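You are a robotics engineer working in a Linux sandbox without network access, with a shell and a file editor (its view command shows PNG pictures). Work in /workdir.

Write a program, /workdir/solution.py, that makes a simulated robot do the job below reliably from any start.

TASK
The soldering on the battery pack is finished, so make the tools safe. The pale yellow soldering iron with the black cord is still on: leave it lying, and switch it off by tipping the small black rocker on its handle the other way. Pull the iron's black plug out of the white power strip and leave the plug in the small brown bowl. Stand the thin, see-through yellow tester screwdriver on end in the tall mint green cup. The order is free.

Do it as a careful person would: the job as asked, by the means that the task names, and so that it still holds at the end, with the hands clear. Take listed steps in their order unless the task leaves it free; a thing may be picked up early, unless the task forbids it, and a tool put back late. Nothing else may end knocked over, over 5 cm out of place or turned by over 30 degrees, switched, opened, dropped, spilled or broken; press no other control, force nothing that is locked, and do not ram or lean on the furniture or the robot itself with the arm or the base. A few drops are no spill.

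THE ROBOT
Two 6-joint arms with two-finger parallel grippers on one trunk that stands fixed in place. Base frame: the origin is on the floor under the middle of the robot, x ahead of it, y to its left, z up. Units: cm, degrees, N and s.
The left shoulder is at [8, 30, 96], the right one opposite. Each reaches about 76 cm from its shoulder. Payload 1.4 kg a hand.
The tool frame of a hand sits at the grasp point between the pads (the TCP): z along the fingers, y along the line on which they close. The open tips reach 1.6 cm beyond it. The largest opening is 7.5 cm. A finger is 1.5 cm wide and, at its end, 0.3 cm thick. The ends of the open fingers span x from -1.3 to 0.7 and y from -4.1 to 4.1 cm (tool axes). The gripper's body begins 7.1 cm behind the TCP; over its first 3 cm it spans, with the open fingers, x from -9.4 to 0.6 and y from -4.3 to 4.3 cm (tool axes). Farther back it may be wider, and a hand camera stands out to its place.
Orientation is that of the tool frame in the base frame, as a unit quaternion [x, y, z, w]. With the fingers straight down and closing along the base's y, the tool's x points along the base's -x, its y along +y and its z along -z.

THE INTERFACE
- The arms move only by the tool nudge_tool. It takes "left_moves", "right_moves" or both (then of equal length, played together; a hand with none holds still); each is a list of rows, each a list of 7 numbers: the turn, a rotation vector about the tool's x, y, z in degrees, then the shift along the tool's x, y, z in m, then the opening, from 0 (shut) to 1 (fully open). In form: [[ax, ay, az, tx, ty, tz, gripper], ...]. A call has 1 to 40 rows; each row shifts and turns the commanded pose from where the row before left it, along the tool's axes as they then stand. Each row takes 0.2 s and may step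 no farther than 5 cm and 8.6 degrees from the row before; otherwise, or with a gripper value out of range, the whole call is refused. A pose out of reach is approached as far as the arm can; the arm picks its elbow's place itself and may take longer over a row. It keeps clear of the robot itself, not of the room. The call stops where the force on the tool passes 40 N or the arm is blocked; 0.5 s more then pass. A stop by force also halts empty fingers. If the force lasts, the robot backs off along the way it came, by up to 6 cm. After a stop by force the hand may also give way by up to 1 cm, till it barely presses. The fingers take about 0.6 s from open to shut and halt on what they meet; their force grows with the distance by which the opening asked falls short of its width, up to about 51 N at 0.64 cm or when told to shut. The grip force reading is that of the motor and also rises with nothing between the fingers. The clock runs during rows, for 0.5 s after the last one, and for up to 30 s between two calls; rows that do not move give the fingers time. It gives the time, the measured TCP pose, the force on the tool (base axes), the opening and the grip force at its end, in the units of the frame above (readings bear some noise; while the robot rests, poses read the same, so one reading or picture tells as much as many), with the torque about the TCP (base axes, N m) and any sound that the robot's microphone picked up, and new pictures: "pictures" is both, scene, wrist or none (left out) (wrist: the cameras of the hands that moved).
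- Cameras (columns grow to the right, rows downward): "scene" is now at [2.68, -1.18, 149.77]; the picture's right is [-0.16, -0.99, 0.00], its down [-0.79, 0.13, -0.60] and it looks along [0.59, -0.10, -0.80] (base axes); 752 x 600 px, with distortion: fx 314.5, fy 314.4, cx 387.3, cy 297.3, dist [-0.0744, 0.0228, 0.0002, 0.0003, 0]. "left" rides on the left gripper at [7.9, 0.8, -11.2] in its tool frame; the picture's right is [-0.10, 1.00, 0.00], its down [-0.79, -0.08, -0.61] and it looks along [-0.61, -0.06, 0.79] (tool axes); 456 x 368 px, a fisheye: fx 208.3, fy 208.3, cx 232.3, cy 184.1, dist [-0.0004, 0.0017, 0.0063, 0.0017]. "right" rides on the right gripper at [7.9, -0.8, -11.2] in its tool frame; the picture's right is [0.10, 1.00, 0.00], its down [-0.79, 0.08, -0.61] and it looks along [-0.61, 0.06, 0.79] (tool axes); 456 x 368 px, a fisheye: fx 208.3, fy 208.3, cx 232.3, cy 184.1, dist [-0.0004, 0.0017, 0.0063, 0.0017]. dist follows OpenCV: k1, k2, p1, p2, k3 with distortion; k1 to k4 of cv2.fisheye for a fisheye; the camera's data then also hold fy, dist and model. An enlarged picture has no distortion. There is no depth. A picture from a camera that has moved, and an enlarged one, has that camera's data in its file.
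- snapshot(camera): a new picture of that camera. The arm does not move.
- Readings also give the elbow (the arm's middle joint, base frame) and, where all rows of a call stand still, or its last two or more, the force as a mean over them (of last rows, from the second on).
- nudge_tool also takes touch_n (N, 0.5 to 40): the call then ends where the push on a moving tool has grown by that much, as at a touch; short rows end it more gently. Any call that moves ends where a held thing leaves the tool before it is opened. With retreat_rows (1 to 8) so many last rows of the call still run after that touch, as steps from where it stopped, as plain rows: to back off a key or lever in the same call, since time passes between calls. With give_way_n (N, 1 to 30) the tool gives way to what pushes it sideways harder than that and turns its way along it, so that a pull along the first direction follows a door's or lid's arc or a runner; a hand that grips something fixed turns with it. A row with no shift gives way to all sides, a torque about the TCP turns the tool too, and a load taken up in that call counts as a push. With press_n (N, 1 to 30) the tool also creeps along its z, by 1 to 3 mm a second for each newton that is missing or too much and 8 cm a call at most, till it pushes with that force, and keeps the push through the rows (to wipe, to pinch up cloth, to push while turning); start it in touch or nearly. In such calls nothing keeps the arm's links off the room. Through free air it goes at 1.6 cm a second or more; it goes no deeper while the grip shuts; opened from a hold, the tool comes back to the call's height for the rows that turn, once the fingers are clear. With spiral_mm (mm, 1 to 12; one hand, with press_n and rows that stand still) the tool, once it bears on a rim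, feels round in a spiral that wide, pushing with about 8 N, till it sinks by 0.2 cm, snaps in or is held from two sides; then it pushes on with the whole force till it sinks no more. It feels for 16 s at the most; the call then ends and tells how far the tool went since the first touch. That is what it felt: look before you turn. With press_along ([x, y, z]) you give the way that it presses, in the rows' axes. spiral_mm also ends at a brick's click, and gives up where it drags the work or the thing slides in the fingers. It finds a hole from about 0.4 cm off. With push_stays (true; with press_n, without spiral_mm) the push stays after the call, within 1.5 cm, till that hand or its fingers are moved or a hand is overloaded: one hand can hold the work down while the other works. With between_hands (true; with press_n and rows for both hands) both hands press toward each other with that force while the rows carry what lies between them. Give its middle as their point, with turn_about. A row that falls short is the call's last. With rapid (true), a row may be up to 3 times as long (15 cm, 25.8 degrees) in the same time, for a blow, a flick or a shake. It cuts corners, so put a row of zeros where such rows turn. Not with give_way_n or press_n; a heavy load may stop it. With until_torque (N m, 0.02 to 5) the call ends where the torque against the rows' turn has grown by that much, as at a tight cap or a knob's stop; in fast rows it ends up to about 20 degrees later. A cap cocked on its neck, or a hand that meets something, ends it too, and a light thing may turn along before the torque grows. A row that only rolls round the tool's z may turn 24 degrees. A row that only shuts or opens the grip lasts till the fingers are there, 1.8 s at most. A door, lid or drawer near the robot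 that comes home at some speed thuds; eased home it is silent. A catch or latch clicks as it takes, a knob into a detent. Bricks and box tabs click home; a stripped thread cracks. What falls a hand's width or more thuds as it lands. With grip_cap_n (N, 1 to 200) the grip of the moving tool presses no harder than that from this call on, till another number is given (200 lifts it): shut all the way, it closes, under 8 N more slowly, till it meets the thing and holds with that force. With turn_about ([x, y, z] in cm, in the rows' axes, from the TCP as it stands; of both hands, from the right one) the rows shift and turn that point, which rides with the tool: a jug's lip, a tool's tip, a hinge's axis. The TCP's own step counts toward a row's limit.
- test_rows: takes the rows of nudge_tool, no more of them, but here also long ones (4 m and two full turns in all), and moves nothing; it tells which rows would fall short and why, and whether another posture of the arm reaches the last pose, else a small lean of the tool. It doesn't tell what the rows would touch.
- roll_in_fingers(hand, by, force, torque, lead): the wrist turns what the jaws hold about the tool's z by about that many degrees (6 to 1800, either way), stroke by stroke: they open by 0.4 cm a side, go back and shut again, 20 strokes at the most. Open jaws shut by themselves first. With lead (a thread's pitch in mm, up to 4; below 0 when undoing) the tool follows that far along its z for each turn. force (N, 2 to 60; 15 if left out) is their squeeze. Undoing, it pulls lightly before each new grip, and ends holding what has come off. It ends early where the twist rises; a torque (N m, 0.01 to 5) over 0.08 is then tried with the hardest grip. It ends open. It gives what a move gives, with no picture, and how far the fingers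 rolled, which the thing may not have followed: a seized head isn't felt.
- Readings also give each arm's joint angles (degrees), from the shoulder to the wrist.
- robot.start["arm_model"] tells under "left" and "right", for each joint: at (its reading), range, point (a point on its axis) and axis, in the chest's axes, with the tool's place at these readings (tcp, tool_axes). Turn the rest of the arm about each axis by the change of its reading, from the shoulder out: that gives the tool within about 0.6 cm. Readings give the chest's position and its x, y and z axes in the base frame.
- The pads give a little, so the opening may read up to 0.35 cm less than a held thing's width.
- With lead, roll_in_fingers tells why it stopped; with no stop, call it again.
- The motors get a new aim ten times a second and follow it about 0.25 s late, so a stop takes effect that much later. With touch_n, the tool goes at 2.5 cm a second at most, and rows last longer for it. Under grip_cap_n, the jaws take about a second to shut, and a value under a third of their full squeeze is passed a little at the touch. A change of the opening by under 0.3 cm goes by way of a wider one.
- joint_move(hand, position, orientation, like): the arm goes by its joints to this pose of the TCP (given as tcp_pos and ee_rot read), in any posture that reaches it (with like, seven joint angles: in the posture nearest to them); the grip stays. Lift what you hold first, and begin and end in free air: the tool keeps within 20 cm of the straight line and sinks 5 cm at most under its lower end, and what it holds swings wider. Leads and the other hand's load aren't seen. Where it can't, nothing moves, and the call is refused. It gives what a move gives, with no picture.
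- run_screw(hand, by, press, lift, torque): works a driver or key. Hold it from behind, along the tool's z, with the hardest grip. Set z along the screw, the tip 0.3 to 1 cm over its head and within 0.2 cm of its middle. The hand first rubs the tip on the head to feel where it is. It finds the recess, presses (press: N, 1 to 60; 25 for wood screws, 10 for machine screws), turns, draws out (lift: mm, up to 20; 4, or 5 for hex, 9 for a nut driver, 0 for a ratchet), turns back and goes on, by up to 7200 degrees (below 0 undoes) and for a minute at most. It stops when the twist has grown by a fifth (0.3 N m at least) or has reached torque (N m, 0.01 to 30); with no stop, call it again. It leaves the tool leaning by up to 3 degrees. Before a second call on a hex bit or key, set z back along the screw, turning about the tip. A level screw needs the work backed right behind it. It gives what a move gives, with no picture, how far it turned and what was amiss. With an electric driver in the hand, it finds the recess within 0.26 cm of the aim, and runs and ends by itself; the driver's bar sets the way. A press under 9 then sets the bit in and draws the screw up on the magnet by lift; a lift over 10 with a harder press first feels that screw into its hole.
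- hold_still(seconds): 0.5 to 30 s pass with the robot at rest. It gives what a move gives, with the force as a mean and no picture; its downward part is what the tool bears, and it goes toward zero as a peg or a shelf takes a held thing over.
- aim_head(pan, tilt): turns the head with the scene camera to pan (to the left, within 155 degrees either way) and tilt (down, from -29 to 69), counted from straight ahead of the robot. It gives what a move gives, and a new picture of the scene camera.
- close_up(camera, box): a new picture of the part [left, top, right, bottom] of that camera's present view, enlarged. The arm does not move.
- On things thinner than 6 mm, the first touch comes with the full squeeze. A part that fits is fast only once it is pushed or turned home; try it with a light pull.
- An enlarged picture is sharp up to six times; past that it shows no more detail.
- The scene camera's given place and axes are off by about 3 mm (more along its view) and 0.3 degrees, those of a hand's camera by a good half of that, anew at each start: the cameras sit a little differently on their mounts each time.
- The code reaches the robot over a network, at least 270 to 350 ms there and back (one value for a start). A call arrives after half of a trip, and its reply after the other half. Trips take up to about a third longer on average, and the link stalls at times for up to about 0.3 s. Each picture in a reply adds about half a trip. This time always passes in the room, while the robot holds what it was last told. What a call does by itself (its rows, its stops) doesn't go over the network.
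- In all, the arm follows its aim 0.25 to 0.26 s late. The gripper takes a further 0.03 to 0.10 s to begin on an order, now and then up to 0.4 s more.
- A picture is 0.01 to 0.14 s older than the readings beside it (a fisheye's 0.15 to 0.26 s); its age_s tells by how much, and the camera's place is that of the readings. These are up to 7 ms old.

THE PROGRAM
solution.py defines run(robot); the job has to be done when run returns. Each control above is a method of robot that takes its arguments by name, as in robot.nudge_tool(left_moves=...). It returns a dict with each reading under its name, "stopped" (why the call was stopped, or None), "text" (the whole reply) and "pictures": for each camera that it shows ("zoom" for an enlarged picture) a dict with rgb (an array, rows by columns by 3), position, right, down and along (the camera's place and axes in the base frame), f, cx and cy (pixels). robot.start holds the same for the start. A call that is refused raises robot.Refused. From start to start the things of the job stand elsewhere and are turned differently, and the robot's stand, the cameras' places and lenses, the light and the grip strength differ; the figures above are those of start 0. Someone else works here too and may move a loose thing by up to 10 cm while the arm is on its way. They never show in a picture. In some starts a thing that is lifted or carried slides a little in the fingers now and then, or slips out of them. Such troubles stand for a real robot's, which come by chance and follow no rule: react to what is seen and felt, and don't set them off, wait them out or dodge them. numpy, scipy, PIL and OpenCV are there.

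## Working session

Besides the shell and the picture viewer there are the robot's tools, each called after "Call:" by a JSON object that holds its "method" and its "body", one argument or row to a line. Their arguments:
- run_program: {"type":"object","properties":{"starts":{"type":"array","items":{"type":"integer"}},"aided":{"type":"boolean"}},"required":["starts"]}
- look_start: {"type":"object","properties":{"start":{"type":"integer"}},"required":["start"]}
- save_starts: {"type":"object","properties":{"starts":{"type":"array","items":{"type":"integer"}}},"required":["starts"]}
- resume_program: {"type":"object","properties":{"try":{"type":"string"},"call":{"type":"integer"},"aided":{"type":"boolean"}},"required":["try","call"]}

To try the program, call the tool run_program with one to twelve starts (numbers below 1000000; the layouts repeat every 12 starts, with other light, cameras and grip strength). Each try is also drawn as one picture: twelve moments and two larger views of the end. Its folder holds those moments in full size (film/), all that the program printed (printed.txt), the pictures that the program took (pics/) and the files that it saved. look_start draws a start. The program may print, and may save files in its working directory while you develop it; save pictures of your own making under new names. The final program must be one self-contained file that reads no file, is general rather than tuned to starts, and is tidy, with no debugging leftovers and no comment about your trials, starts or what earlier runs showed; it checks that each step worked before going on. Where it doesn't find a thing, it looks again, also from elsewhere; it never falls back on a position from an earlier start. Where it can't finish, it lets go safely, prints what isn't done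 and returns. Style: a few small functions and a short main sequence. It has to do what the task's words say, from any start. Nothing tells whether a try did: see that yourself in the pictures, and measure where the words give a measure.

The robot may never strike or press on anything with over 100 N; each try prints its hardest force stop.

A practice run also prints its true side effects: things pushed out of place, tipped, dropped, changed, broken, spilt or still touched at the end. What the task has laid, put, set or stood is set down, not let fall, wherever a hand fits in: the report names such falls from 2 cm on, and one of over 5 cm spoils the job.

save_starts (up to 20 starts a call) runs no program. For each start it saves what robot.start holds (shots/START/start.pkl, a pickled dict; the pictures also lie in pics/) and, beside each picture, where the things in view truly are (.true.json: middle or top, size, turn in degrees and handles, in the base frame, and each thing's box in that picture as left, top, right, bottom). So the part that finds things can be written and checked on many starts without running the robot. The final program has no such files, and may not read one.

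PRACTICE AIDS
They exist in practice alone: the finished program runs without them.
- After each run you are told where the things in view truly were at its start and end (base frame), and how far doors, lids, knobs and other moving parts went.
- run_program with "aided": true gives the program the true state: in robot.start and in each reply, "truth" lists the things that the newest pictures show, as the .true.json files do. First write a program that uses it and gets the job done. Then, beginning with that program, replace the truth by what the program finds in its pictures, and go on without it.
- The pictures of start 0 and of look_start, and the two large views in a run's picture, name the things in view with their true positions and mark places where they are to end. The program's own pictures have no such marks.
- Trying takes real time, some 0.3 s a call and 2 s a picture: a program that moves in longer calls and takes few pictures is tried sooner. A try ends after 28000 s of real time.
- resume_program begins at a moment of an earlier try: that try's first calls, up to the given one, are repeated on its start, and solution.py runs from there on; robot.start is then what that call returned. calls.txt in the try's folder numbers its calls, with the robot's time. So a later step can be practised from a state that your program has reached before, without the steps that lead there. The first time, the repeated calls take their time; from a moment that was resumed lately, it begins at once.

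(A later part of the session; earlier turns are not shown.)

View /workdir/pics/a.png

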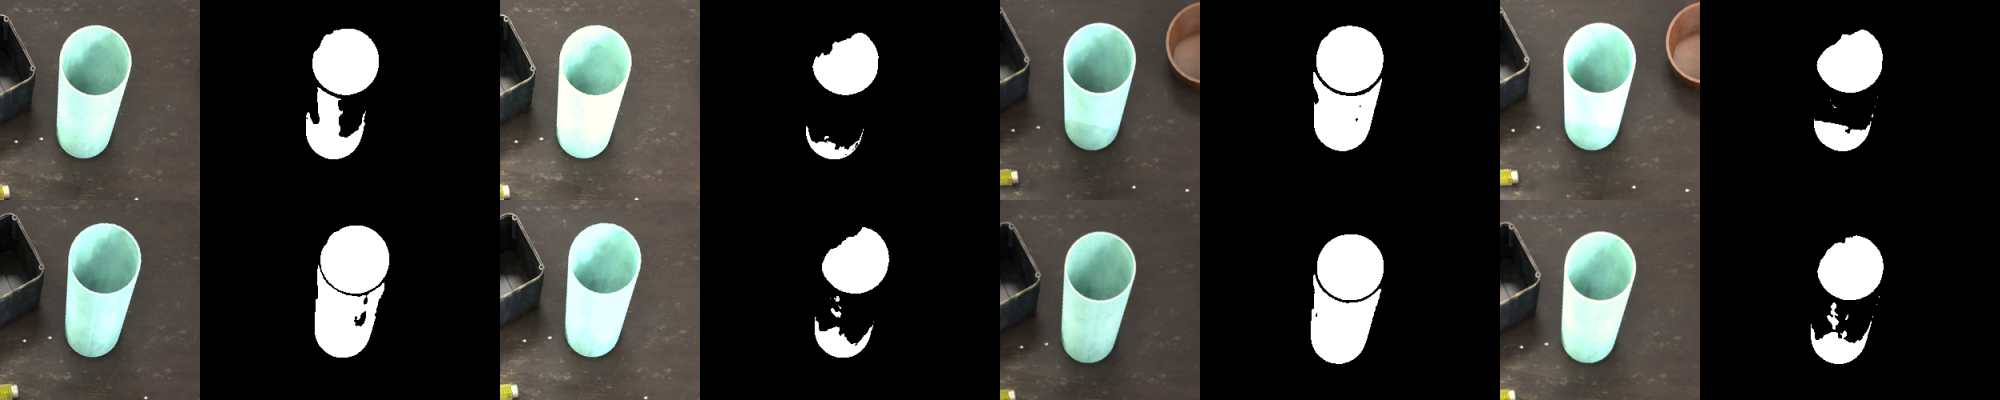

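```bash
cd /workdir && wc -l main.py && sed -n 1,330p main.py
```

```text
914 main.py
"""Make the soldering tools safe: iron off, its plug in the bowl, the tester in the cup.

Things are found by colour and shape in the head camera's pictures. The hands' readings are
corrected by matching the bench's grain between the head camera and the hand cameras.
Lengths are in cm and angles in degrees, in the base frame unless said otherwise.
"""
from collections import namedtuple
from functools import partial, reduce
from itertools import product

import cv2
import numpy as np
from scipy.optimize import least_squares, minimize
from scipy.spatial.transform import Rotation

UP = np.array([0.0, 0.0, 1.0])
BENCH = 75.0                # height of the bench top
CLUTTER = 4.7               # height of the things that lie about on it
ROCKER = BENCH + 2.45       # middle of the rocker on the lying iron
STRIP = BENCH + 3.1         # top of the power strip
FLOOR = 36.0                # how far ahead the white floor may show in front of the bench
CELL = 0.08                 # size of a pixel in the flattened views
ATTEMPTS = 5                # at each step

# Colours as (hue, saturation, value) from and to, in light that gives the bench this tint.
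WOOD = np.array([1.1, 1.0, 0.92])
MINT = (135, 0.14, 0.25), (190, 0.6, 1)
BROWN = (8, 0.34, 0.12), (34, 0.9, 0.75)
YELLOW = (49, 0.5, 0.25), (72, 1, 1)
DULL_YELLOW = (48, 0.3, 0.2), (75, 1, 1)
PALE_YELLOW = (34, 0.17, 0.25), (75, 0.65, 1)
WHITE = (0, 0, 0.5), (360, 0.22, 1)
OVEREXPOSED = (0, 0, 0.88), (360, 0.65, 1)

Vessel = namedtuple("Vessel", "colour foot rim height hover")
CUP = Vessel(MINT, 3.3, 3.65, 9.2, 13)
BOWL = Vessel(BROWN, 3.5, 4.5, 2.7, 8)
Thing = namedtuple("Thing", "pos axis")
Rocker = namedtuple("Rocker", "pos axis off")   # its O mark, the way from I to O, whether O is down
Rod = namedtuple("Rod", "foot axis length")     # a held thing in the tool frame; its axis points to its foot
TESTER, PLUG = 14.8, 5.7                        # lengths
CAP, BLADE = 0.7, 2.2                           # the tester's metal ends
OVERHANG = 2.9                                  # of the tester behind the fingers

# The arm: upper arm, forearm, wrist link, and the wrist's centre in the tool frame.
UPPER, FORE, LINK, WRIST = 26.4, 25.24, 7.4, np.array([-4.4, 0, -16.65])
JOINT_LOW = np.array([-120, -88, 0, -74.2, -88, -118])
JOINT_HIGH = np.array([120, 118, 161, 101.8, 88, 118])
FOLDED = np.array([5, 75, 85, 0])
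USUAL_ERROR = np.array([0.7, 0.7, 0.5, 3, 3, 3])    # of the readings: shift and turn
# Points on the hand's outside in the tool frame: the shut fingers, then body, motor and camera.
FINGERS = np.array([[x, side * y, z] for side in (-1, 1) for x, y, z in
                    [(0.55, 0.3, 1.6), (-0.6, 0.3, 1.6), (-1.4, 0.4, 0.9), (-2.3, 0.5, 0), (-3.4, 0.7, -1.1),
                     (-4.5, 1, -2.2), (-5.6, 1.4, -3.3), (0.6, 0.6, 0), (0.6, 1.2, -2), (0.6, 2, -4)]])
BODY = np.array([*product((-9.6, -7, -4.4, -2, 0.6), (-4.5, -2.2, 0, 2.2, 4.5), (-6.6, -9.5)),
                 *product((-7.5, -4.4, -1.3), (-3, 0, 3), (-12, -16, -20)),
                 *product((1.5, 3.5, 5.5), (0,), (-11.8,)),
                 *product((6.8, 9.8), (-1.9, 0, 1.9), (-11.8,)),
                 *product((8.3,), (-1.9, 0, 1.9), (-10.3, -13.3))])


class Setback(Exception):
    """This go at a step has failed; the step is begun afresh."""


def need(value, otherwise):
    """The value, or a setback for this reason if it is missing or false."""
    if value is None or value is False or value is np.False_:
        raise Setback(otherwise)
    return value


def turn(axes, angles):
    return Rotation.from_euler(axes, angles, degrees=True)


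def heading(vector):
    return np.degrees(np.arctan2(vector[1], vector[0]))


def apart(a, b):
    """The level distance between points."""
    return np.hypot(a[..., 0] - b[..., 0], a[..., 1] - b[..., 1])


def choices(*ranges):
    """All combinations of these values, one array for each range."""
    return np.array(list(product(*ranges)), float).T


# ---------------------------------------------------------------- pictures

def project(pic, points):
    """Pixel coordinates of points; those behind the camera land far outside the picture."""
    x, y, z = np.moveaxis((points - pic["position"]) @ np.array([pic["right"], pic["down"], pic["along"]]).T, -1, 0)
    radius = np.hypot(x, y) + 1e-9
    out = np.arctan2(radius, z) if pic.get("model") == "fisheye" else radius / np.maximum(z, radius / 5)
    k = pic.get("dist", [])[:4 if pic.get("model") == "fisheye" else 2]
    scale = pic["f"] * out / radius * (1 + sum(c * out ** (2 * i + 2) for i, c in enumerate(k)))
    return np.stack([x * scale + pic["cx"], y * scale + pic["cy"]], -1)


def sheet(centre, half, axes=np.eye(3)[:2], cell=CELL):
    """A square grid of points on a plane, level unless other axes are given."""
    ticks = np.arange(-half, half, cell)
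    return centre + ticks[:, None, None] * axes[0] + ticks[None, :, None] * axes[1]


def flatten(pics, grid):
    """What the pictures show at the grid's points, as RGB from 0 to 1; black where unseen."""
    image = np.zeros(grid.shape, np.float32)
    for pic in pics:
        pixels = np.stack([project(pic, row) for row in grid], dtype=np.float32)
        seen = cv2.inRange(pixels, (1, 1), (pic["rgb"].shape[1] - 2, pic["rgb"].shape[0] - 2))
        rgb = np.clip(pic["rgb"] * np.float32(pic.get("gain", 1) / 255), 0, 1)
        cv2.copyTo(cv2.remap(rgb, pixels, None, cv2.INTER_LINEAR), seen, image)
    return image


def white_balance(pic, points):
    """Gains that take out a picture's colour cast, from points that lie mostly on the bare bench."""
    seen = flatten([pic], points[None])[0]
    wood = np.median([WOOD, *seen[seen.all(-1)]], 0)
    return WOOD * wood[1] / wood


def coloured(image, colour):
    hsv = cv2.cvtColor(cv2.GaussianBlur(image, (0, 0), 0.8), cv2.COLOR_RGB2HSV)
    return ((hsv >= colour[0]) & (hsv <= colour[1])).all(-1)


def morph(mask, operation, size):
    disc = cv2.getStructuringElement(cv2.MORPH_ELLIPSE, (int(size / CELL) | 1,) * 2)
    return cv2.morphologyEx(mask.astype(np.uint8), operation, disc) > 0


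def blobs(mask, least, most):
    """Masks of the connected patches with an area in this range (cm2), largest first."""
    _, labels, stats, _ = cv2.connectedComponentsWithStats(mask.astype(np.uint8))
    areas = stats[:, cv2.CC_STAT_AREA] * CELL ** 2
    return [labels == i for i in np.argsort(-areas) if i and least < areas[i] < most]


def hull(mask):
    outline = cv2.convexHull(cv2.findNonZero(mask.astype(np.uint8)))
    return cv2.fillConvexPoly(np.zeros(mask.shape, np.uint8), outline, 1) > 0


def extent(points):
    """Middle, long axis, length and mean width of a flat patch of grid points."""
    mean = points.mean(0)
    axis = np.linalg.svd(points - mean, full_matrices=False)[2][0]
    low, high = np.percentile((points - mean) @ axis, [0.2, 99.8])
    return mean + axis * (low + high) / 2, axis, high - low, len(points) * CELL ** 2 / (high - low)


def level(grid, height):
    return grid * [1, 1, 0] + height * UP


# ---------------------------------------------------------------- finding things

def outside(vessel, centre, points, eye):
    """How far points of a level plane lie outside the outline that a vessel has from this eye."""
    scales = (eye[2] - points.flat[2]) / (eye[2] - BENCH - np.linspace(0, vessel.height, 7))
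    circles = zip(eye + scales[:, None] * (centre - eye), scales * np.linspace(vessel.foot, vessel.rim, 7))
    return reduce(np.minimum, (apart(points, middle) - radius for middle, radius in circles))


def find_vessel(vessel, pics, area):
    """The foot's middle of the cup or the bowl, by fitting its outline to a patch of its colour."""
    def cover(xy, points):
        return np.clip(0.5 - outside(vessel, np.r_[xy, BENCH], points, pics[0]["position"]) / 0.3, 0, 1).sum()

    grid, fits = level(area, BENCH + vessel.height), []
    patches = morph(coloured(flatten(pics, grid), vessel.colour), cv2.MORPH_OPEN, 0.35)
    for blob in [blob for gap in (1, 2.6) for blob in blobs(morph(patches, cv2.MORPH_CLOSE, gap), 20, 200)]:
        points = grid[::2, ::2][hull(blob)[::2, ::2]]
        first = points.mean(0)[:2] + [[0, 0], [2, 0], [0, 2]]
        fit = minimize(lambda xy: -cover(xy, points), first[0],
                       method="Nelder-Mead", options={"initial_simplex": first})
        whole = cover(fit.x, sheet(np.r_[fit.x, BENCH + vessel.height], 14)[::2, ::2])
        fits.append((-fit.fun / (whole + len(points) + fit.fun), *fit.x))
    dbg("vessel", vessel.height, np.round(sorted(fits)[::-1][:3], 2).tolist())  #DBG
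    return np.r_[max(fits)[1:], BENCH] if fits and max(fits)[0] > 0.8 else None


def find_tester(pics, area):
    """The lying tester: its middle, and its axis from the handle to the tip."""
    grid = level(area, BENCH + 0.65)
    image = flatten(pics, grid)
    for handle in blobs(morph(coloured(image, YELLOW), cv2.MORPH_CLOSE, 0.6), 3.5, 22):
        middle, axis, _, width = extent(grid[handle])
        in_line = (abs((grid - middle) @ np.cross(axis, UP)) < 0.8) & (apart(grid, middle) < 9)
        points = grid[in_line & (handle | morph(coloured(image, DULL_YELLOW), cv2.MORPH_OPEN, 0.2))]
        middle, axis, length, _ = extent(points)
        dbg("tester?", middle, axis, length, width)  #DBG
        if 8 < length < 14 and width < 1.6:
            axis = axis * np.sign((middle - points.mean(0)) @ axis)
            return Thing(middle + axis * (TESTER / 2 - CAP - length / 2), axis)
    return None


def read_rocker(pics, middle, axis):
    """How well the I and O marks fit there, and the rocker, for either tilt: the true one puts them in line."""
    y, x = np.mgrid[-14:15, -31:32] * 0.025
    marks = (abs(np.hypot(x - 0.47, y) - 0.17) < 0.06) | (abs(x + 0.47) < 0.25) & (abs(y) < 0.06)
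    marks = cv2.GaussianBlur(marks.astype(np.float32), (0, 0), 2)
    for rise in (0.21, -0.21):
        grid = sheet(middle + 0.2 * UP, 1.6, [np.cross(axis, UP), axis + rise * UP], 0.025)
        scores = cv2.matchTemplate(flatten(pics, grid).mean(-1), marks, cv2.TM_CCOEFF_NORMED)
        _, score, _, (j, i) = cv2.minMaxLoc(scores)
        dbg("marks", score, rise < 0, middle)  #DBG
        yield score, Rocker(grid[i + 14, j + 50], axis, rise < 0)


def find_rocker(pics, area):
    """The rocker: a dark patch with I and O on the iron's pale handle, toward the cord from its middle."""
    grid, patch, fits = level(area, ROCKER), sheet(np.zeros(3), 1.24), [(0.68, None)]
    image = flatten(pics, grid)
    pale, bright = coloured(image, PALE_YELLOW), image.max(-1)
    pale |= morph(pale | coloured(image, OVEREXPOSED), cv2.MORPH_OPEN, 0.9)
    for least in (0.25, 0.45, 0.7):
        for blob in blobs(morph(pale & (bright > least), cv2.MORPH_OPEN, 0.3), 11, 32):
            handle = hull(blob)
            middle, axis, length, width = extent(grid[handle])
            dbg("iron?", middle, axis, length, width, least)  #DBG
            if 8 < length < 13 and 1.8 < width < 3.4:
                dark = handle * np.clip(2.8 - 3.3 * bright / np.median(bright[blob]), 0, 1)
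                shape = (abs(patch @ axis) < 0.95) & (abs(patch @ np.cross(axis, UP)) < 0.6)
                share = cv2.filter2D(dark, -1, shape / shape.sum())
                spot = grid[share >= 0.93 * share.max()].mean(0)
                fits += read_rocker(pics, spot, axis if (spot - middle) @ axis > 0 else -axis)
    return max(fits, key=lambda fit: fit[0])[1]


def find_plug(pics, area):
    """The plug standing in the strip: its middle on the strip's top, and the axis along the strip."""
    grid = level(area, STRIP)
    image = flatten(pics, grid)
    for blob in blobs(morph(morph(coloured(image, WHITE), cv2.MORPH_OPEN, 0.7), cv2.MORPH_CLOSE, 0.8), 90, 450):
        strip = hull(blob)
        _, (a, b), angle = cv2.minAreaRect(cv2.findNonZero(strip.astype(np.uint8)))
        along = turn("z", -angle if a < b else 90 - angle).apply([1, 0, 0])
        dark = morph(strip & (image.max(-1) < 0.5 * np.median(image[blob].max(-1))), cv2.MORPH_OPEN, 1.3)
        plugs = blobs(dark, 2.5, 14)
        dbg("strip?", grid[strip].mean(0), along, a * CELL, b * CELL, blob.sum() / strip.sum(), [p.sum() * CELL ** 2 for p in plugs])  #DBG
        if 14 < max(a, b) * CELL < 36 and 6 < min(a, b) * CELL < 11 and grid[strip][:, 0].min() > FLOOR and plugs:
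            points, back = grid[plugs[0]], np.cross(along, UP)
            back *= np.sign((points[0] - pics[0]["position"]) @ back)
            depth = points @ back - (points @ back).min()
            return Thing(points[depth < 0.6].mean(0) + 0.45 * back, along)
    return None


def tones(pics, grid):
    """Redness and brightness, as logarithms: the first tells black plastic from shadow on the wood."""
    image = cv2.GaussianBlur(flatten(pics, grid), (0, 0), 2) + 0.01
    return np.log(image[..., 0] / image[..., 2]), np.log(image[..., 1])


def find_loose_plug(before, socket, pics, area):
    """The fallen plug, a black lump that was not there before; its height is yet to be measured."""
    grid = level(area, STRIP)
    (red_then, bright_then), (red, bright) = tones(before, grid), tones(pics, grid)
    new = (red < red_then - 0.06) | (bright < bright_then - 0.7)
    new |= (apart(grid, socket) < 4) & (red < 0.11) & (bright < -1.1)
    new &= (red < 0.2) & (abs(bright + 1.8) < 1.2)
    for blob in blobs(morph(morph(new, cv2.MORPH_CLOSE, 0.4), cv2.MORPH_OPEN, 1.2), 4, 22):
        middle = grid[blob].mean(0)
        dbg("loose?", middle, blob.sum() * CELL ** 2)  #DBG
        return Thing(middle, extent(grid[new & (apart(grid, middle) < 3)])[1])
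    return None


def range_plug(pic, eye, point):
    """Where the hand's picture shows the plug on the head camera's line of sight to this point."""
    line = point + (eye - point) * (BENCH + np.arange(0.6, 7.5, 0.25)[:, None] - point[2]) / (eye[2] - point[2])
    patches = [tones([pic], sheet(middle, 1, [pic["down"], pic["right"]])) for middle in line]
    black = np.array([np.mean((red < 0.11) & (abs(bright + 2.4) < 1.5)) for red, bright in patches])
    dbg("range", black.max(), np.average(line, 0, black ** 4 + 1e-9))  #DBG
    need(black.max() > 0.15, "the hand does not see the plug")
    return np.average(line, 0, black ** 4)


def plug_in_bowl(pics, bowl):
    """Whether a black lump, thicker than the cord, lies within the bowl's outline."""
    grid = sheet(bowl + 1.7 * UP, 6)
    black = (tones(pics, grid)[0] < 0.3) & (outside(BOWL, bowl, grid, pics[0]["position"]) < -0.2)
    dbg("in bowl", [(blob.sum() * CELL ** 2, apart(grid[blob].mean(0), bowl)) for blob in blobs(morph(black, cv2.MORPH_OPEN, 1), 1, 20)])  #DBG
    return any(apart(grid[blob].mean(0), bowl) < 3.3 for blob in blobs(morph(black, cv2.MORPH_OPEN, 1), 4, 22))


def tester_in_cup(pics, cup):
    """Whether something yellow or white stands in front of the cup's green inside."""
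    grid = sheet(cup + CUP.height * UP, 4)
    image = cv2.GaussianBlur(flatten(pics, grid), (0, 0), 1)
    warm = (image[..., 0] > 0.92 * image[..., 1]) & (apart(grid, cup) < CUP.rim - 0.4)
    dbg("in cup", warm.sum() * CELL ** 2)  #DBG
    return bool(blobs(warm, 1, 14))


# ---------------------------------------------------------------- the bench

def grain(image):
    """The fine texture of a flattened view, whatever its brightness."""
    grey = np.log(image.mean(-1) + 0.03)
    return np.clip(cv2.GaussianBlur(grey, (0, 0), 1.2) - cv2.GaussianBlur(grey, (0, 0), 5), -0.08, 0.15)


def moved(pic, tcp, error):
    """A hand's picture, put right by an error of the readings: a shift, and a turn about the TCP."""
    rot = Rotation.from_rotvec(error[3:], degrees=True)
    axes = {name: rot.apply(pic[name]) for name in ("right", "down", "along")}
    return dict(pic, position=tcp + error[:3] + rot.apply(pic["position"] - tcp), **axes)


def match_grain(image, reference, usable, search):
    """Pairs of pixels at which the two flattened views show the same grain."""
    usable = usable & morph(image.any(-1) & reference.any(-1), cv2.MORPH_ERODE, 3.5)
    image, reference, pairs, far = grain(image), grain(reference), [], 20 + search
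    for i, j in product(range(far, len(image) - far, 12), repeat=2):
        if usable[i, j]:
            scores = cv2.matchTemplate(reference[i - far:i + far, j - far:j + far],
                                       image[i - 20:i + 20, j - 20:j + 20], cv2.TM_CCOEFF_NORMED)
            _, score, _, (dj, di) = cv2.minMaxLoc(scores)
            if score > 0.45 and 0 < di < 2 * search and 0 < dj < 2 * search:
                pairs.append([(i, j), (i + di - search, j + dj - search)])
    pairs = np.array(pairs)
    if len(pairs) >= 20:
```

```bash
cd /workdir && sed -n 330,640p main.py
```

```text
    if len(pairs) >= 20:
        pairs = pairs[cv2.findHomography(pairs[:, 0], pairs[:, 1], cv2.RANSAC, 2)[1].ravel() > 0]
    dbg("  grain", search, len(pairs)) if search < 6 or len(pairs) < 20 else 0  #DBG
    return pairs


class Bench:
    """The bench as the head camera last saw it with the arms out of the way."""

    def __init__(self, robot):
        self.robot, self.vessels, self.tallest = robot, {}, 7.5
        self.area = sheet(BENCH * UP, 1)
        self.room = np.zeros(self.area.shape[:2])

    def survey(self, pan):
        """Take close-ups of the bench, and map its cup, its bowl and the room between the other things."""
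        self.pan, self.view = pan, self.robot.aim_head(pan=pan, tilt=52)["pictures"]["scene"]
        self.area = sheet(turn("z", pan).apply([58, 0, BENCH]), 50)
        self.gain = white_balance(self.view, self.area[::10, ::10].reshape(-1, 3))
        middle = project(self.view, self.area.mean((0, 1)))
        offsets = self.view["f"] * choices((-0.255, 0.255), (-0.14, 0.24)).T
        self.pics = [self.zoom(middle + offset) for offset in offsets]
        self.map()

    def map(self):
        tone = np.dstack(tones(self.pics, self.area))
        bare = (np.abs(tone - np.median(tone[tone[..., 1] > -4], 0)) < [0.13, 0.6]).all(-1)
        self.bare = free = morph(morph(bare, cv2.MORPH_OPEN, 0.5), cv2.MORPH_CLOSE, 1.2)
        for vessel in (CUP, BOWL):
            centre = find_vessel(vessel, self.pics, self.area)
            if centre is not None:
                self.vessels[vessel] = centre
                free = free | (outside(vessel, centre, self.area, self.pics[0]["position"]) < 1.5)
        self.room = cv2.distanceTransform(free.astype(np.uint8), cv2.DIST_L2, 5) * CELL
        image = flatten(self.pics, self.area[::2, ::2]); dbgimg("room", np.where(free[::2, ::2, None], image * 2, image + [0.4, 0, 0])[::-1, ::-1])  #DBG

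    def cells(self, points):
        index = np.clip(((points - self.area[0, 0]) / CELL).astype(int), 0, len(self.area) - 1)
        return index[..., 0], index[..., 1]

    def zoom(self, pixel):
        half = self.view["f"] * np.array([0.26, 0.208])
        pixel = np.clip(pixel, half, self.view["rgb"].shape[1::-1] - half)
        box = [int(side) for side in (*pixel - half, *pixel + half)]
        return dict(self.robot.close_up(camera="scene", box=box)["pictures"]["zoom"], gain=self.gain)

    def look_at(self, point):
        return self.zoom(project(self.view, point))

    def locate(self, pic, tcp, error):
        """The error of a hand's readings at which its picture agrees with the bench's grain."""
        ahead = pic["along"] * (pic["position"][2] - BENCH) / max(-pic["along"][2], 0.8)
        grid = sheet(level(pic["position"] + ahead, BENCH), 22)
        reference, usable = flatten(self.pics, grid), morph(self.bare[self.cells(grid)], cv2.MORPH_ERODE, 2)
        for search in (40, 12, 5):
            guess = moved(pic, tcp, error)
            pairs = match_grain(flatten([guess], grid), reference, usable, search)
            if len(pairs) < 20:
                return None
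            pixels, points = project(guess, grid[tuple(pairs[:, 0].T)]), grid[tuple(pairs[:, 1].T)]
            noise = pic["f"] * 0.0005 * np.sqrt(len(pairs))
            error = least_squares(lambda e: np.r_[(project(moved(pic, tcp, e), points) - pixels).ravel() / noise,
                                                  e / USUAL_ERROR], error).x
        return error if np.abs(error / USUAL_ERROR).max() < 4.5 else None

    def clearance(self, points, clutter):
        """Each point's gap to the bench, to the walls of the cup and the bowl, and to clutter of this height."""
        height = points[..., 2] - BENCH
        gap = np.minimum(np.maximum(self.room[self.cells(points)], height - clutter), height + 1)
        for vessel, centre in self.vessels.items():
            wall = np.interp(height, [0, vessel.height], [vessel.foot, vessel.rim])
            gap = np.minimum(gap, np.hypot(apart(points, centre) - wall, np.maximum(height - vessel.height, 0)) - 0.3)
        return gap


# ---------------------------------------------------------------- the arms

class Arm:
    """One arm, moved by poses as they truly are: its readings plus their measured error."""

    def __init__(self, robot, side, bench):
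        self.robot, self.side, self.bench, self.reply = robot, side, bench, robot.start
        self.base = np.array([6.0, 30.0 if side == "left" else -30.0, 96.0])
        self.error, self.opening, self.held, self.parked = np.zeros(6), 1.0, None, False
        self.aim = self.taken = self.pos, self.rot

    @property
    def shift_error(self):
        return self.error[:3]

    @property
    def turn_error(self):
        return Rotation.from_rotvec(self.error[3:], degrees=True)

    @property
    def pos(self):
        return self.reply[self.side + "_tcp_pos"] + self.shift_error

    @property
    def rot(self):
        return self.turn_error * Rotation.from_quat(self.reply[self.side + "_ee_rot"])

    @property
    def width(self):
        return self.reply[self.side + "_gripper_width"]

    @property
    def angles(self):
        return self.joints(self.pos, self.rot)[0][0]

    def joints(self, pos, rot):
        """Joint angles for hand poses, and how many degrees each pose keeps from the arm's limits."""
        rot = self.turn_error.inv() * rot
        x, y, z = np.atleast_2d(pos - self.shift_error + rot.apply(WRIST) - self.base).T
        yaw = np.arctan2(y, x)
        pitch, swing, roll = (Rotation.from_euler("z", -yaw[:, None]) * rot).as_euler("YXZ").T
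        out, z = np.hypot(x, y) - 2 - LINK * np.sin(pitch), z - LINK * np.cos(pitch)
        elbow = np.arccos(np.clip((out ** 2 + z ** 2 - UPPER ** 2 - FORE ** 2) / (2 * UPPER * FORE), -1, 0.985))
        shoulder = np.arctan2(out, z) - np.arctan2(FORE * np.sin(elbow), UPPER + FORE * np.cos(elbow))
        angles = np.degrees(np.c_[yaw, shoulder, elbow, pitch % (2 * np.pi) - shoulder - elbow, swing, roll])
        spare = np.minimum(angles - JOINT_LOW, JOINT_HIGH - angles).min(1)
        return angles, np.minimum(spare, 6 * (UPPER + FORE - np.hypot(out, z)))

    def poses(self, angles):
        """Hand poses for joint angles."""
        pitches, links = np.radians(np.cumsum(angles[:, 1:4], 1)), [UPPER, FORE, LINK]
        wrist = np.c_[2 + np.sin(pitches) @ links, np.zeros(len(angles)), np.cos(pitches) @ links]
        yaw = turn("z", angles[:, :1])
        rot = yaw * turn("YXZ", np.c_[angles[:, 1:4].sum(1), angles[:, 4:]])
        return self.base + yaw.apply(wrist) - rot.apply(WRIST) + self.shift_error, self.turn_error * rot

    def gap(self, points, pos, rot, clutter):
        """For each hand pose, the least clearance of these points of the tool frame."""
        return self.bench.clearance(np.einsum("nij,kj->nki", rot.as_matrix(), points) + pos[:, None], clutter).min(1)

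    def rate(self, pos, rot, lift, opening):
        """How safe hand poses are, up to 2: in reach, also when lifted, and clear of everything."""
        spare = np.minimum(self.joints(pos, rot)[1], self.joints(pos + lift * UP, rot)[1]) / 4
        jaws = np.concatenate([fingers(opening * part) for part in (1, 0.6, 0.2)])
        return np.min([spare, self.gap(BODY, pos, rot, CLUTTER), 2 * self.gap(jaws, pos, rot, -9)], 0).clip(max=2)

    def send(self, steps):
        """Play rows of turns and shifts; False if the arm was stopped or fell short."""
        rows = [[*map(float, step), self.opening] for step in steps]
        for first in range(0, len(rows), 40):
            self.reply = self.robot.nudge_tool(**{self.side + "_moves": rows[first:first + 40]})
            dbgmove(self, len(rows))  #DBG
            if self.reply["stopped"] or "out of reach" in self.reply["text"]:
                self.aim = self.pos - self.shift_error, self.turn_error.inv() * self.rot
                return False
        return True

    def follow(self, pos, rot, pace, keep):
        """Go along a dense path from the present pose, at up to `pace` cm a row, keeping within reach.

        The soft arm trails its aim; `keep` tells how much of the aim's lead is left at the end.
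        """
        left = np.linspace(1, keep, len(pos))[:, None]
        pos = pos + left * np.clip(self.aim[0] + self.shift_error - pos[0], [-2, -2, -5], 2.5)
        rot = Rotation.from_rotvec(left * (self.turn_error * self.aim[1] * rot[0].inv()).as_rotvec()) * rot
        pos, rot = self.poses(np.clip(self.joints(pos, rot)[0], JOINT_LOW, JOINT_HIGH))
        pos, rot = pos - self.shift_error, self.turn_error.inv() * rot
        turns = np.degrees((rot[:-1].inv() * rot[1:]).magnitude())
        way = np.r_[0, np.cumsum(np.maximum(np.linalg.norm(np.diff(pos, axis=0), axis=1), turns / 1.8))]
        ease = (1 - np.cos(np.linspace(0, np.pi, int(1.6 * way[-1] / pace) + 3))) / 2
        stops = np.minimum(np.searchsorted(way, ease * way[-1]), len(way) - 1)
        pos, rot = pos[stops], rot[stops]
        self.aim, self.parked = (pos[-1], rot[-1]), False
        back = rot[:-1].inv()
        free = self.send(np.c_[(back * rot[1:]).as_rotvec(degrees=True), back.apply(np.diff(pos, axis=0)) / 100])
        if self.held and (self.width < 0.05 or "left the tool" in self.reply["text"]):
            self.held = None
            raise Setback("it slipped out of the fingers")
        return free

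    def line(self, pos, rot=None, pace=1.5, keep=1):
        part = np.linspace(0, 1, 300)[:, None]
        change = np.zeros(3) if rot is None else (self.rot.inv() * rot).as_rotvec()
        rots = self.rot * Rotation.from_rotvec(part * change)
        return self.follow(self.pos + part * (pos - self.pos), rots, pace, keep)

    def descend(self, pos, rot, heights, within):
        """Come down on a pose by way of these heights, making up for the soft joints, till there or borne up."""
        for i, height in enumerate([*heights, *heights[-1:] * 4]):
            goal = pos + min(height, max(self.pos[2] - pos[2], 0)) * UP
            if i >= len(heights) and np.linalg.norm(self.pos - goal) < within:
                return
            need(self.line(goal, rot), "the hand was stopped")
            if self.reply[self.side + "_force"][2] > 8:
                need(self.pos[2] < pos[2] + 2.5, "something is in the way")
                return

    def swing(self, goal):
        """Go to these joint angles, with the shoulder raised on the way as far as is needed to pass."""
        start, part, paths = self.angles, np.linspace(0, 1, 400), []
        held = [self.held.foot - self.held.axis * d for d in np.arange(0, self.held.length, 2)] if self.held else []
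        for rise in (0, 4, 8, 12, 17, 23, 30):
            angles = start + (goal - start) * np.interp(part, [rise / 200, 1 - rise / 200], [0, 1])[:, None]
            angles[:, 1] -= np.interp(part, [0, 0.25, 0.75, 1], [0, rise, rise, 0])
            pos, rot = self.poses(angles)
            gap = self.gap(np.array([*fingers(self.width), *BODY, *held]), pos, rot, self.bench.tallest)
            wanted = np.minimum(np.minimum(gap[0] + apart(pos, pos[0]), gap[-1] + apart(pos, pos[-1])), 3.5)
            paths.append((min((gap - wanted).min(), -0.4) - rise / 1000, pos, rot))
        _, pos, rot = max(paths, key=lambda path: path[0])
        dbg("swing", start, goal, _)  #DBG
        need(self.follow(pos, rot, 2.6 if self.held else 3.8, keep=0), "the arm was stopped on its way")

    def travel(self, pos, rot):
        goal = self.joints(pos, rot)[0][0]
        if self.parked:
            self.swing(np.r_[goal[0], FOLDED, goal[5]])
        self.swing(goal)

    def park(self):
        """Rise, fold the arm and turn it out of the head camera's view."""
        if not self.parked:
            if self.pos[2] < BENCH + 12:
                self.line(self.pos + (BENCH + 13 - self.pos[2]) * UP, keep=0)
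            if self.angles[1] > 15:
                self.swing(np.r_[self.angles[0], FOLDED, self.angles[5]])
            self.swing(np.r_[45 if self.side == "left" else -70, FOLDED, 0])
            self.parked = True

    def grip(self, width):
        self.held, self.opening = None, width / 7.5
        self.send(np.zeros((5, 6)))

    def take(self, rod, least, most):
        """Shut the fingers on a thing of about this width."""
        self.grip(0)
        dbgpic(self, [130, 70, 330, 230])  #DBG
        need(least < self.width < most, "the fingers missed it")
        self.held, self.taken = rod, (self.pos, self.rot)

    def put_back(self):
        """Set what is held down where it was taken from."""
        pos, rot = self.taken
        self.travel(pos + 8 * UP, rot)
        self.descend(pos, rot, [3, 0.5], 0.5)
        self.grip(self.width + 1.5)

    def look(self):
        """A picture from the hand, with its true place; the readings' error is measured by it."""
        pic = self.robot.close_up(camera=self.side, box=[100, 0, 360, 208])["pictures"]["zoom"]
        tcp = self.pos - self.shift_error
        for guess in (self.error, *(np.r_[0, 0, 0, pitch * np.array(pic["right"])] for pitch in (0, 3, -3, 6, -6))):
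            found = self.bench.locate(pic, tcp, guess)
            if found is not None:
                self.error = found
                break
        dbg("look", self.side, found is not None, self.error, "tcp", tcp)  #DBG
        pic = moved(pic, tcp, self.error)
        return dict(pic, gain=white_balance(pic, self.bench.area[::10, ::10][self.bench.bare[::10, ::10]]))

    def off_centre(self, pic):
        """How far the slit between the shut fingers lies beside its place in the hand's picture."""
        grid = sheet(self.pos + self.rot.apply([0.6, -0.05, -2.9]), 0.7, self.rot.apply([[0, 0, 1], [0, 1, 0]]), 0.02)
        slit = cv2.GaussianBlur(flatten([pic], grid), (0, 0), 6).mean((0, 2)).argmin()
        return grid[:, slit].mean(0) - grid.mean((0, 1))


def fingers(opening):
    return FINGERS + np.sign(FINGERS) * [0, opening / 2, 0]


class Workplace:
    """The bench and both arms."""

    def __init__(self, robot):
        self.bench, self.refusal = Bench(robot), robot.Refused
        self.plugged = None     # the pictures that last showed the plug in its socket, and its place
        self.arms = [Arm(robot, side, self.bench) for side in ("right", "left")]

    def views(self, arms):
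        """Pictures of the bench: from the head, then with the head turned aside, then from these hands."""
        for pan in (-12, 15, -40, -12):
            if pan != self.bench.pan:
                self.bench.survey(pan)
            yield self.bench.pics
        for arm in arms:
            bearing = heading(self.bench.area.mean((0, 1)) - arm.base)
            arm.travel(arm.base + turn("z", bearing).apply([50, 0, 5]), pointing(bearing, 28)[0])
            pic = arm.look()
            arm.park()
            yield [pic]

    def find(self, finder, name, by_hand=True):
        for pics in self.views([arm for arm in self.arms if by_hand and not arm.held]):
            found = finder(pics, self.bench.area)
            dbg("FOUND", name, found)  #DBG
            found = dbgshift(self, name, found)  #DBG
            if found is not None:
                return found
        raise Setback(f"the {name} is not to be seen")

    def survey(self):
        for arm in self.arms * 2:
            self.attempt(arm.park)
        self.bench.survey(-12)

    def carrier(self):
        return next((arm for arm in self.arms if arm.held), None)

    def attempt(self, action, *arguments):
        """The action's result, or None after a setback; fingers that have lost their hold are opened."""
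        try:
            return action(*arguments)
        except (Setback, self.refusal) as setback:
            print(f"{action.__name__}: {setback}")
            dbg("SETBACK", action.__name__, setback)  #DBG
            for arm in self.arms:
```

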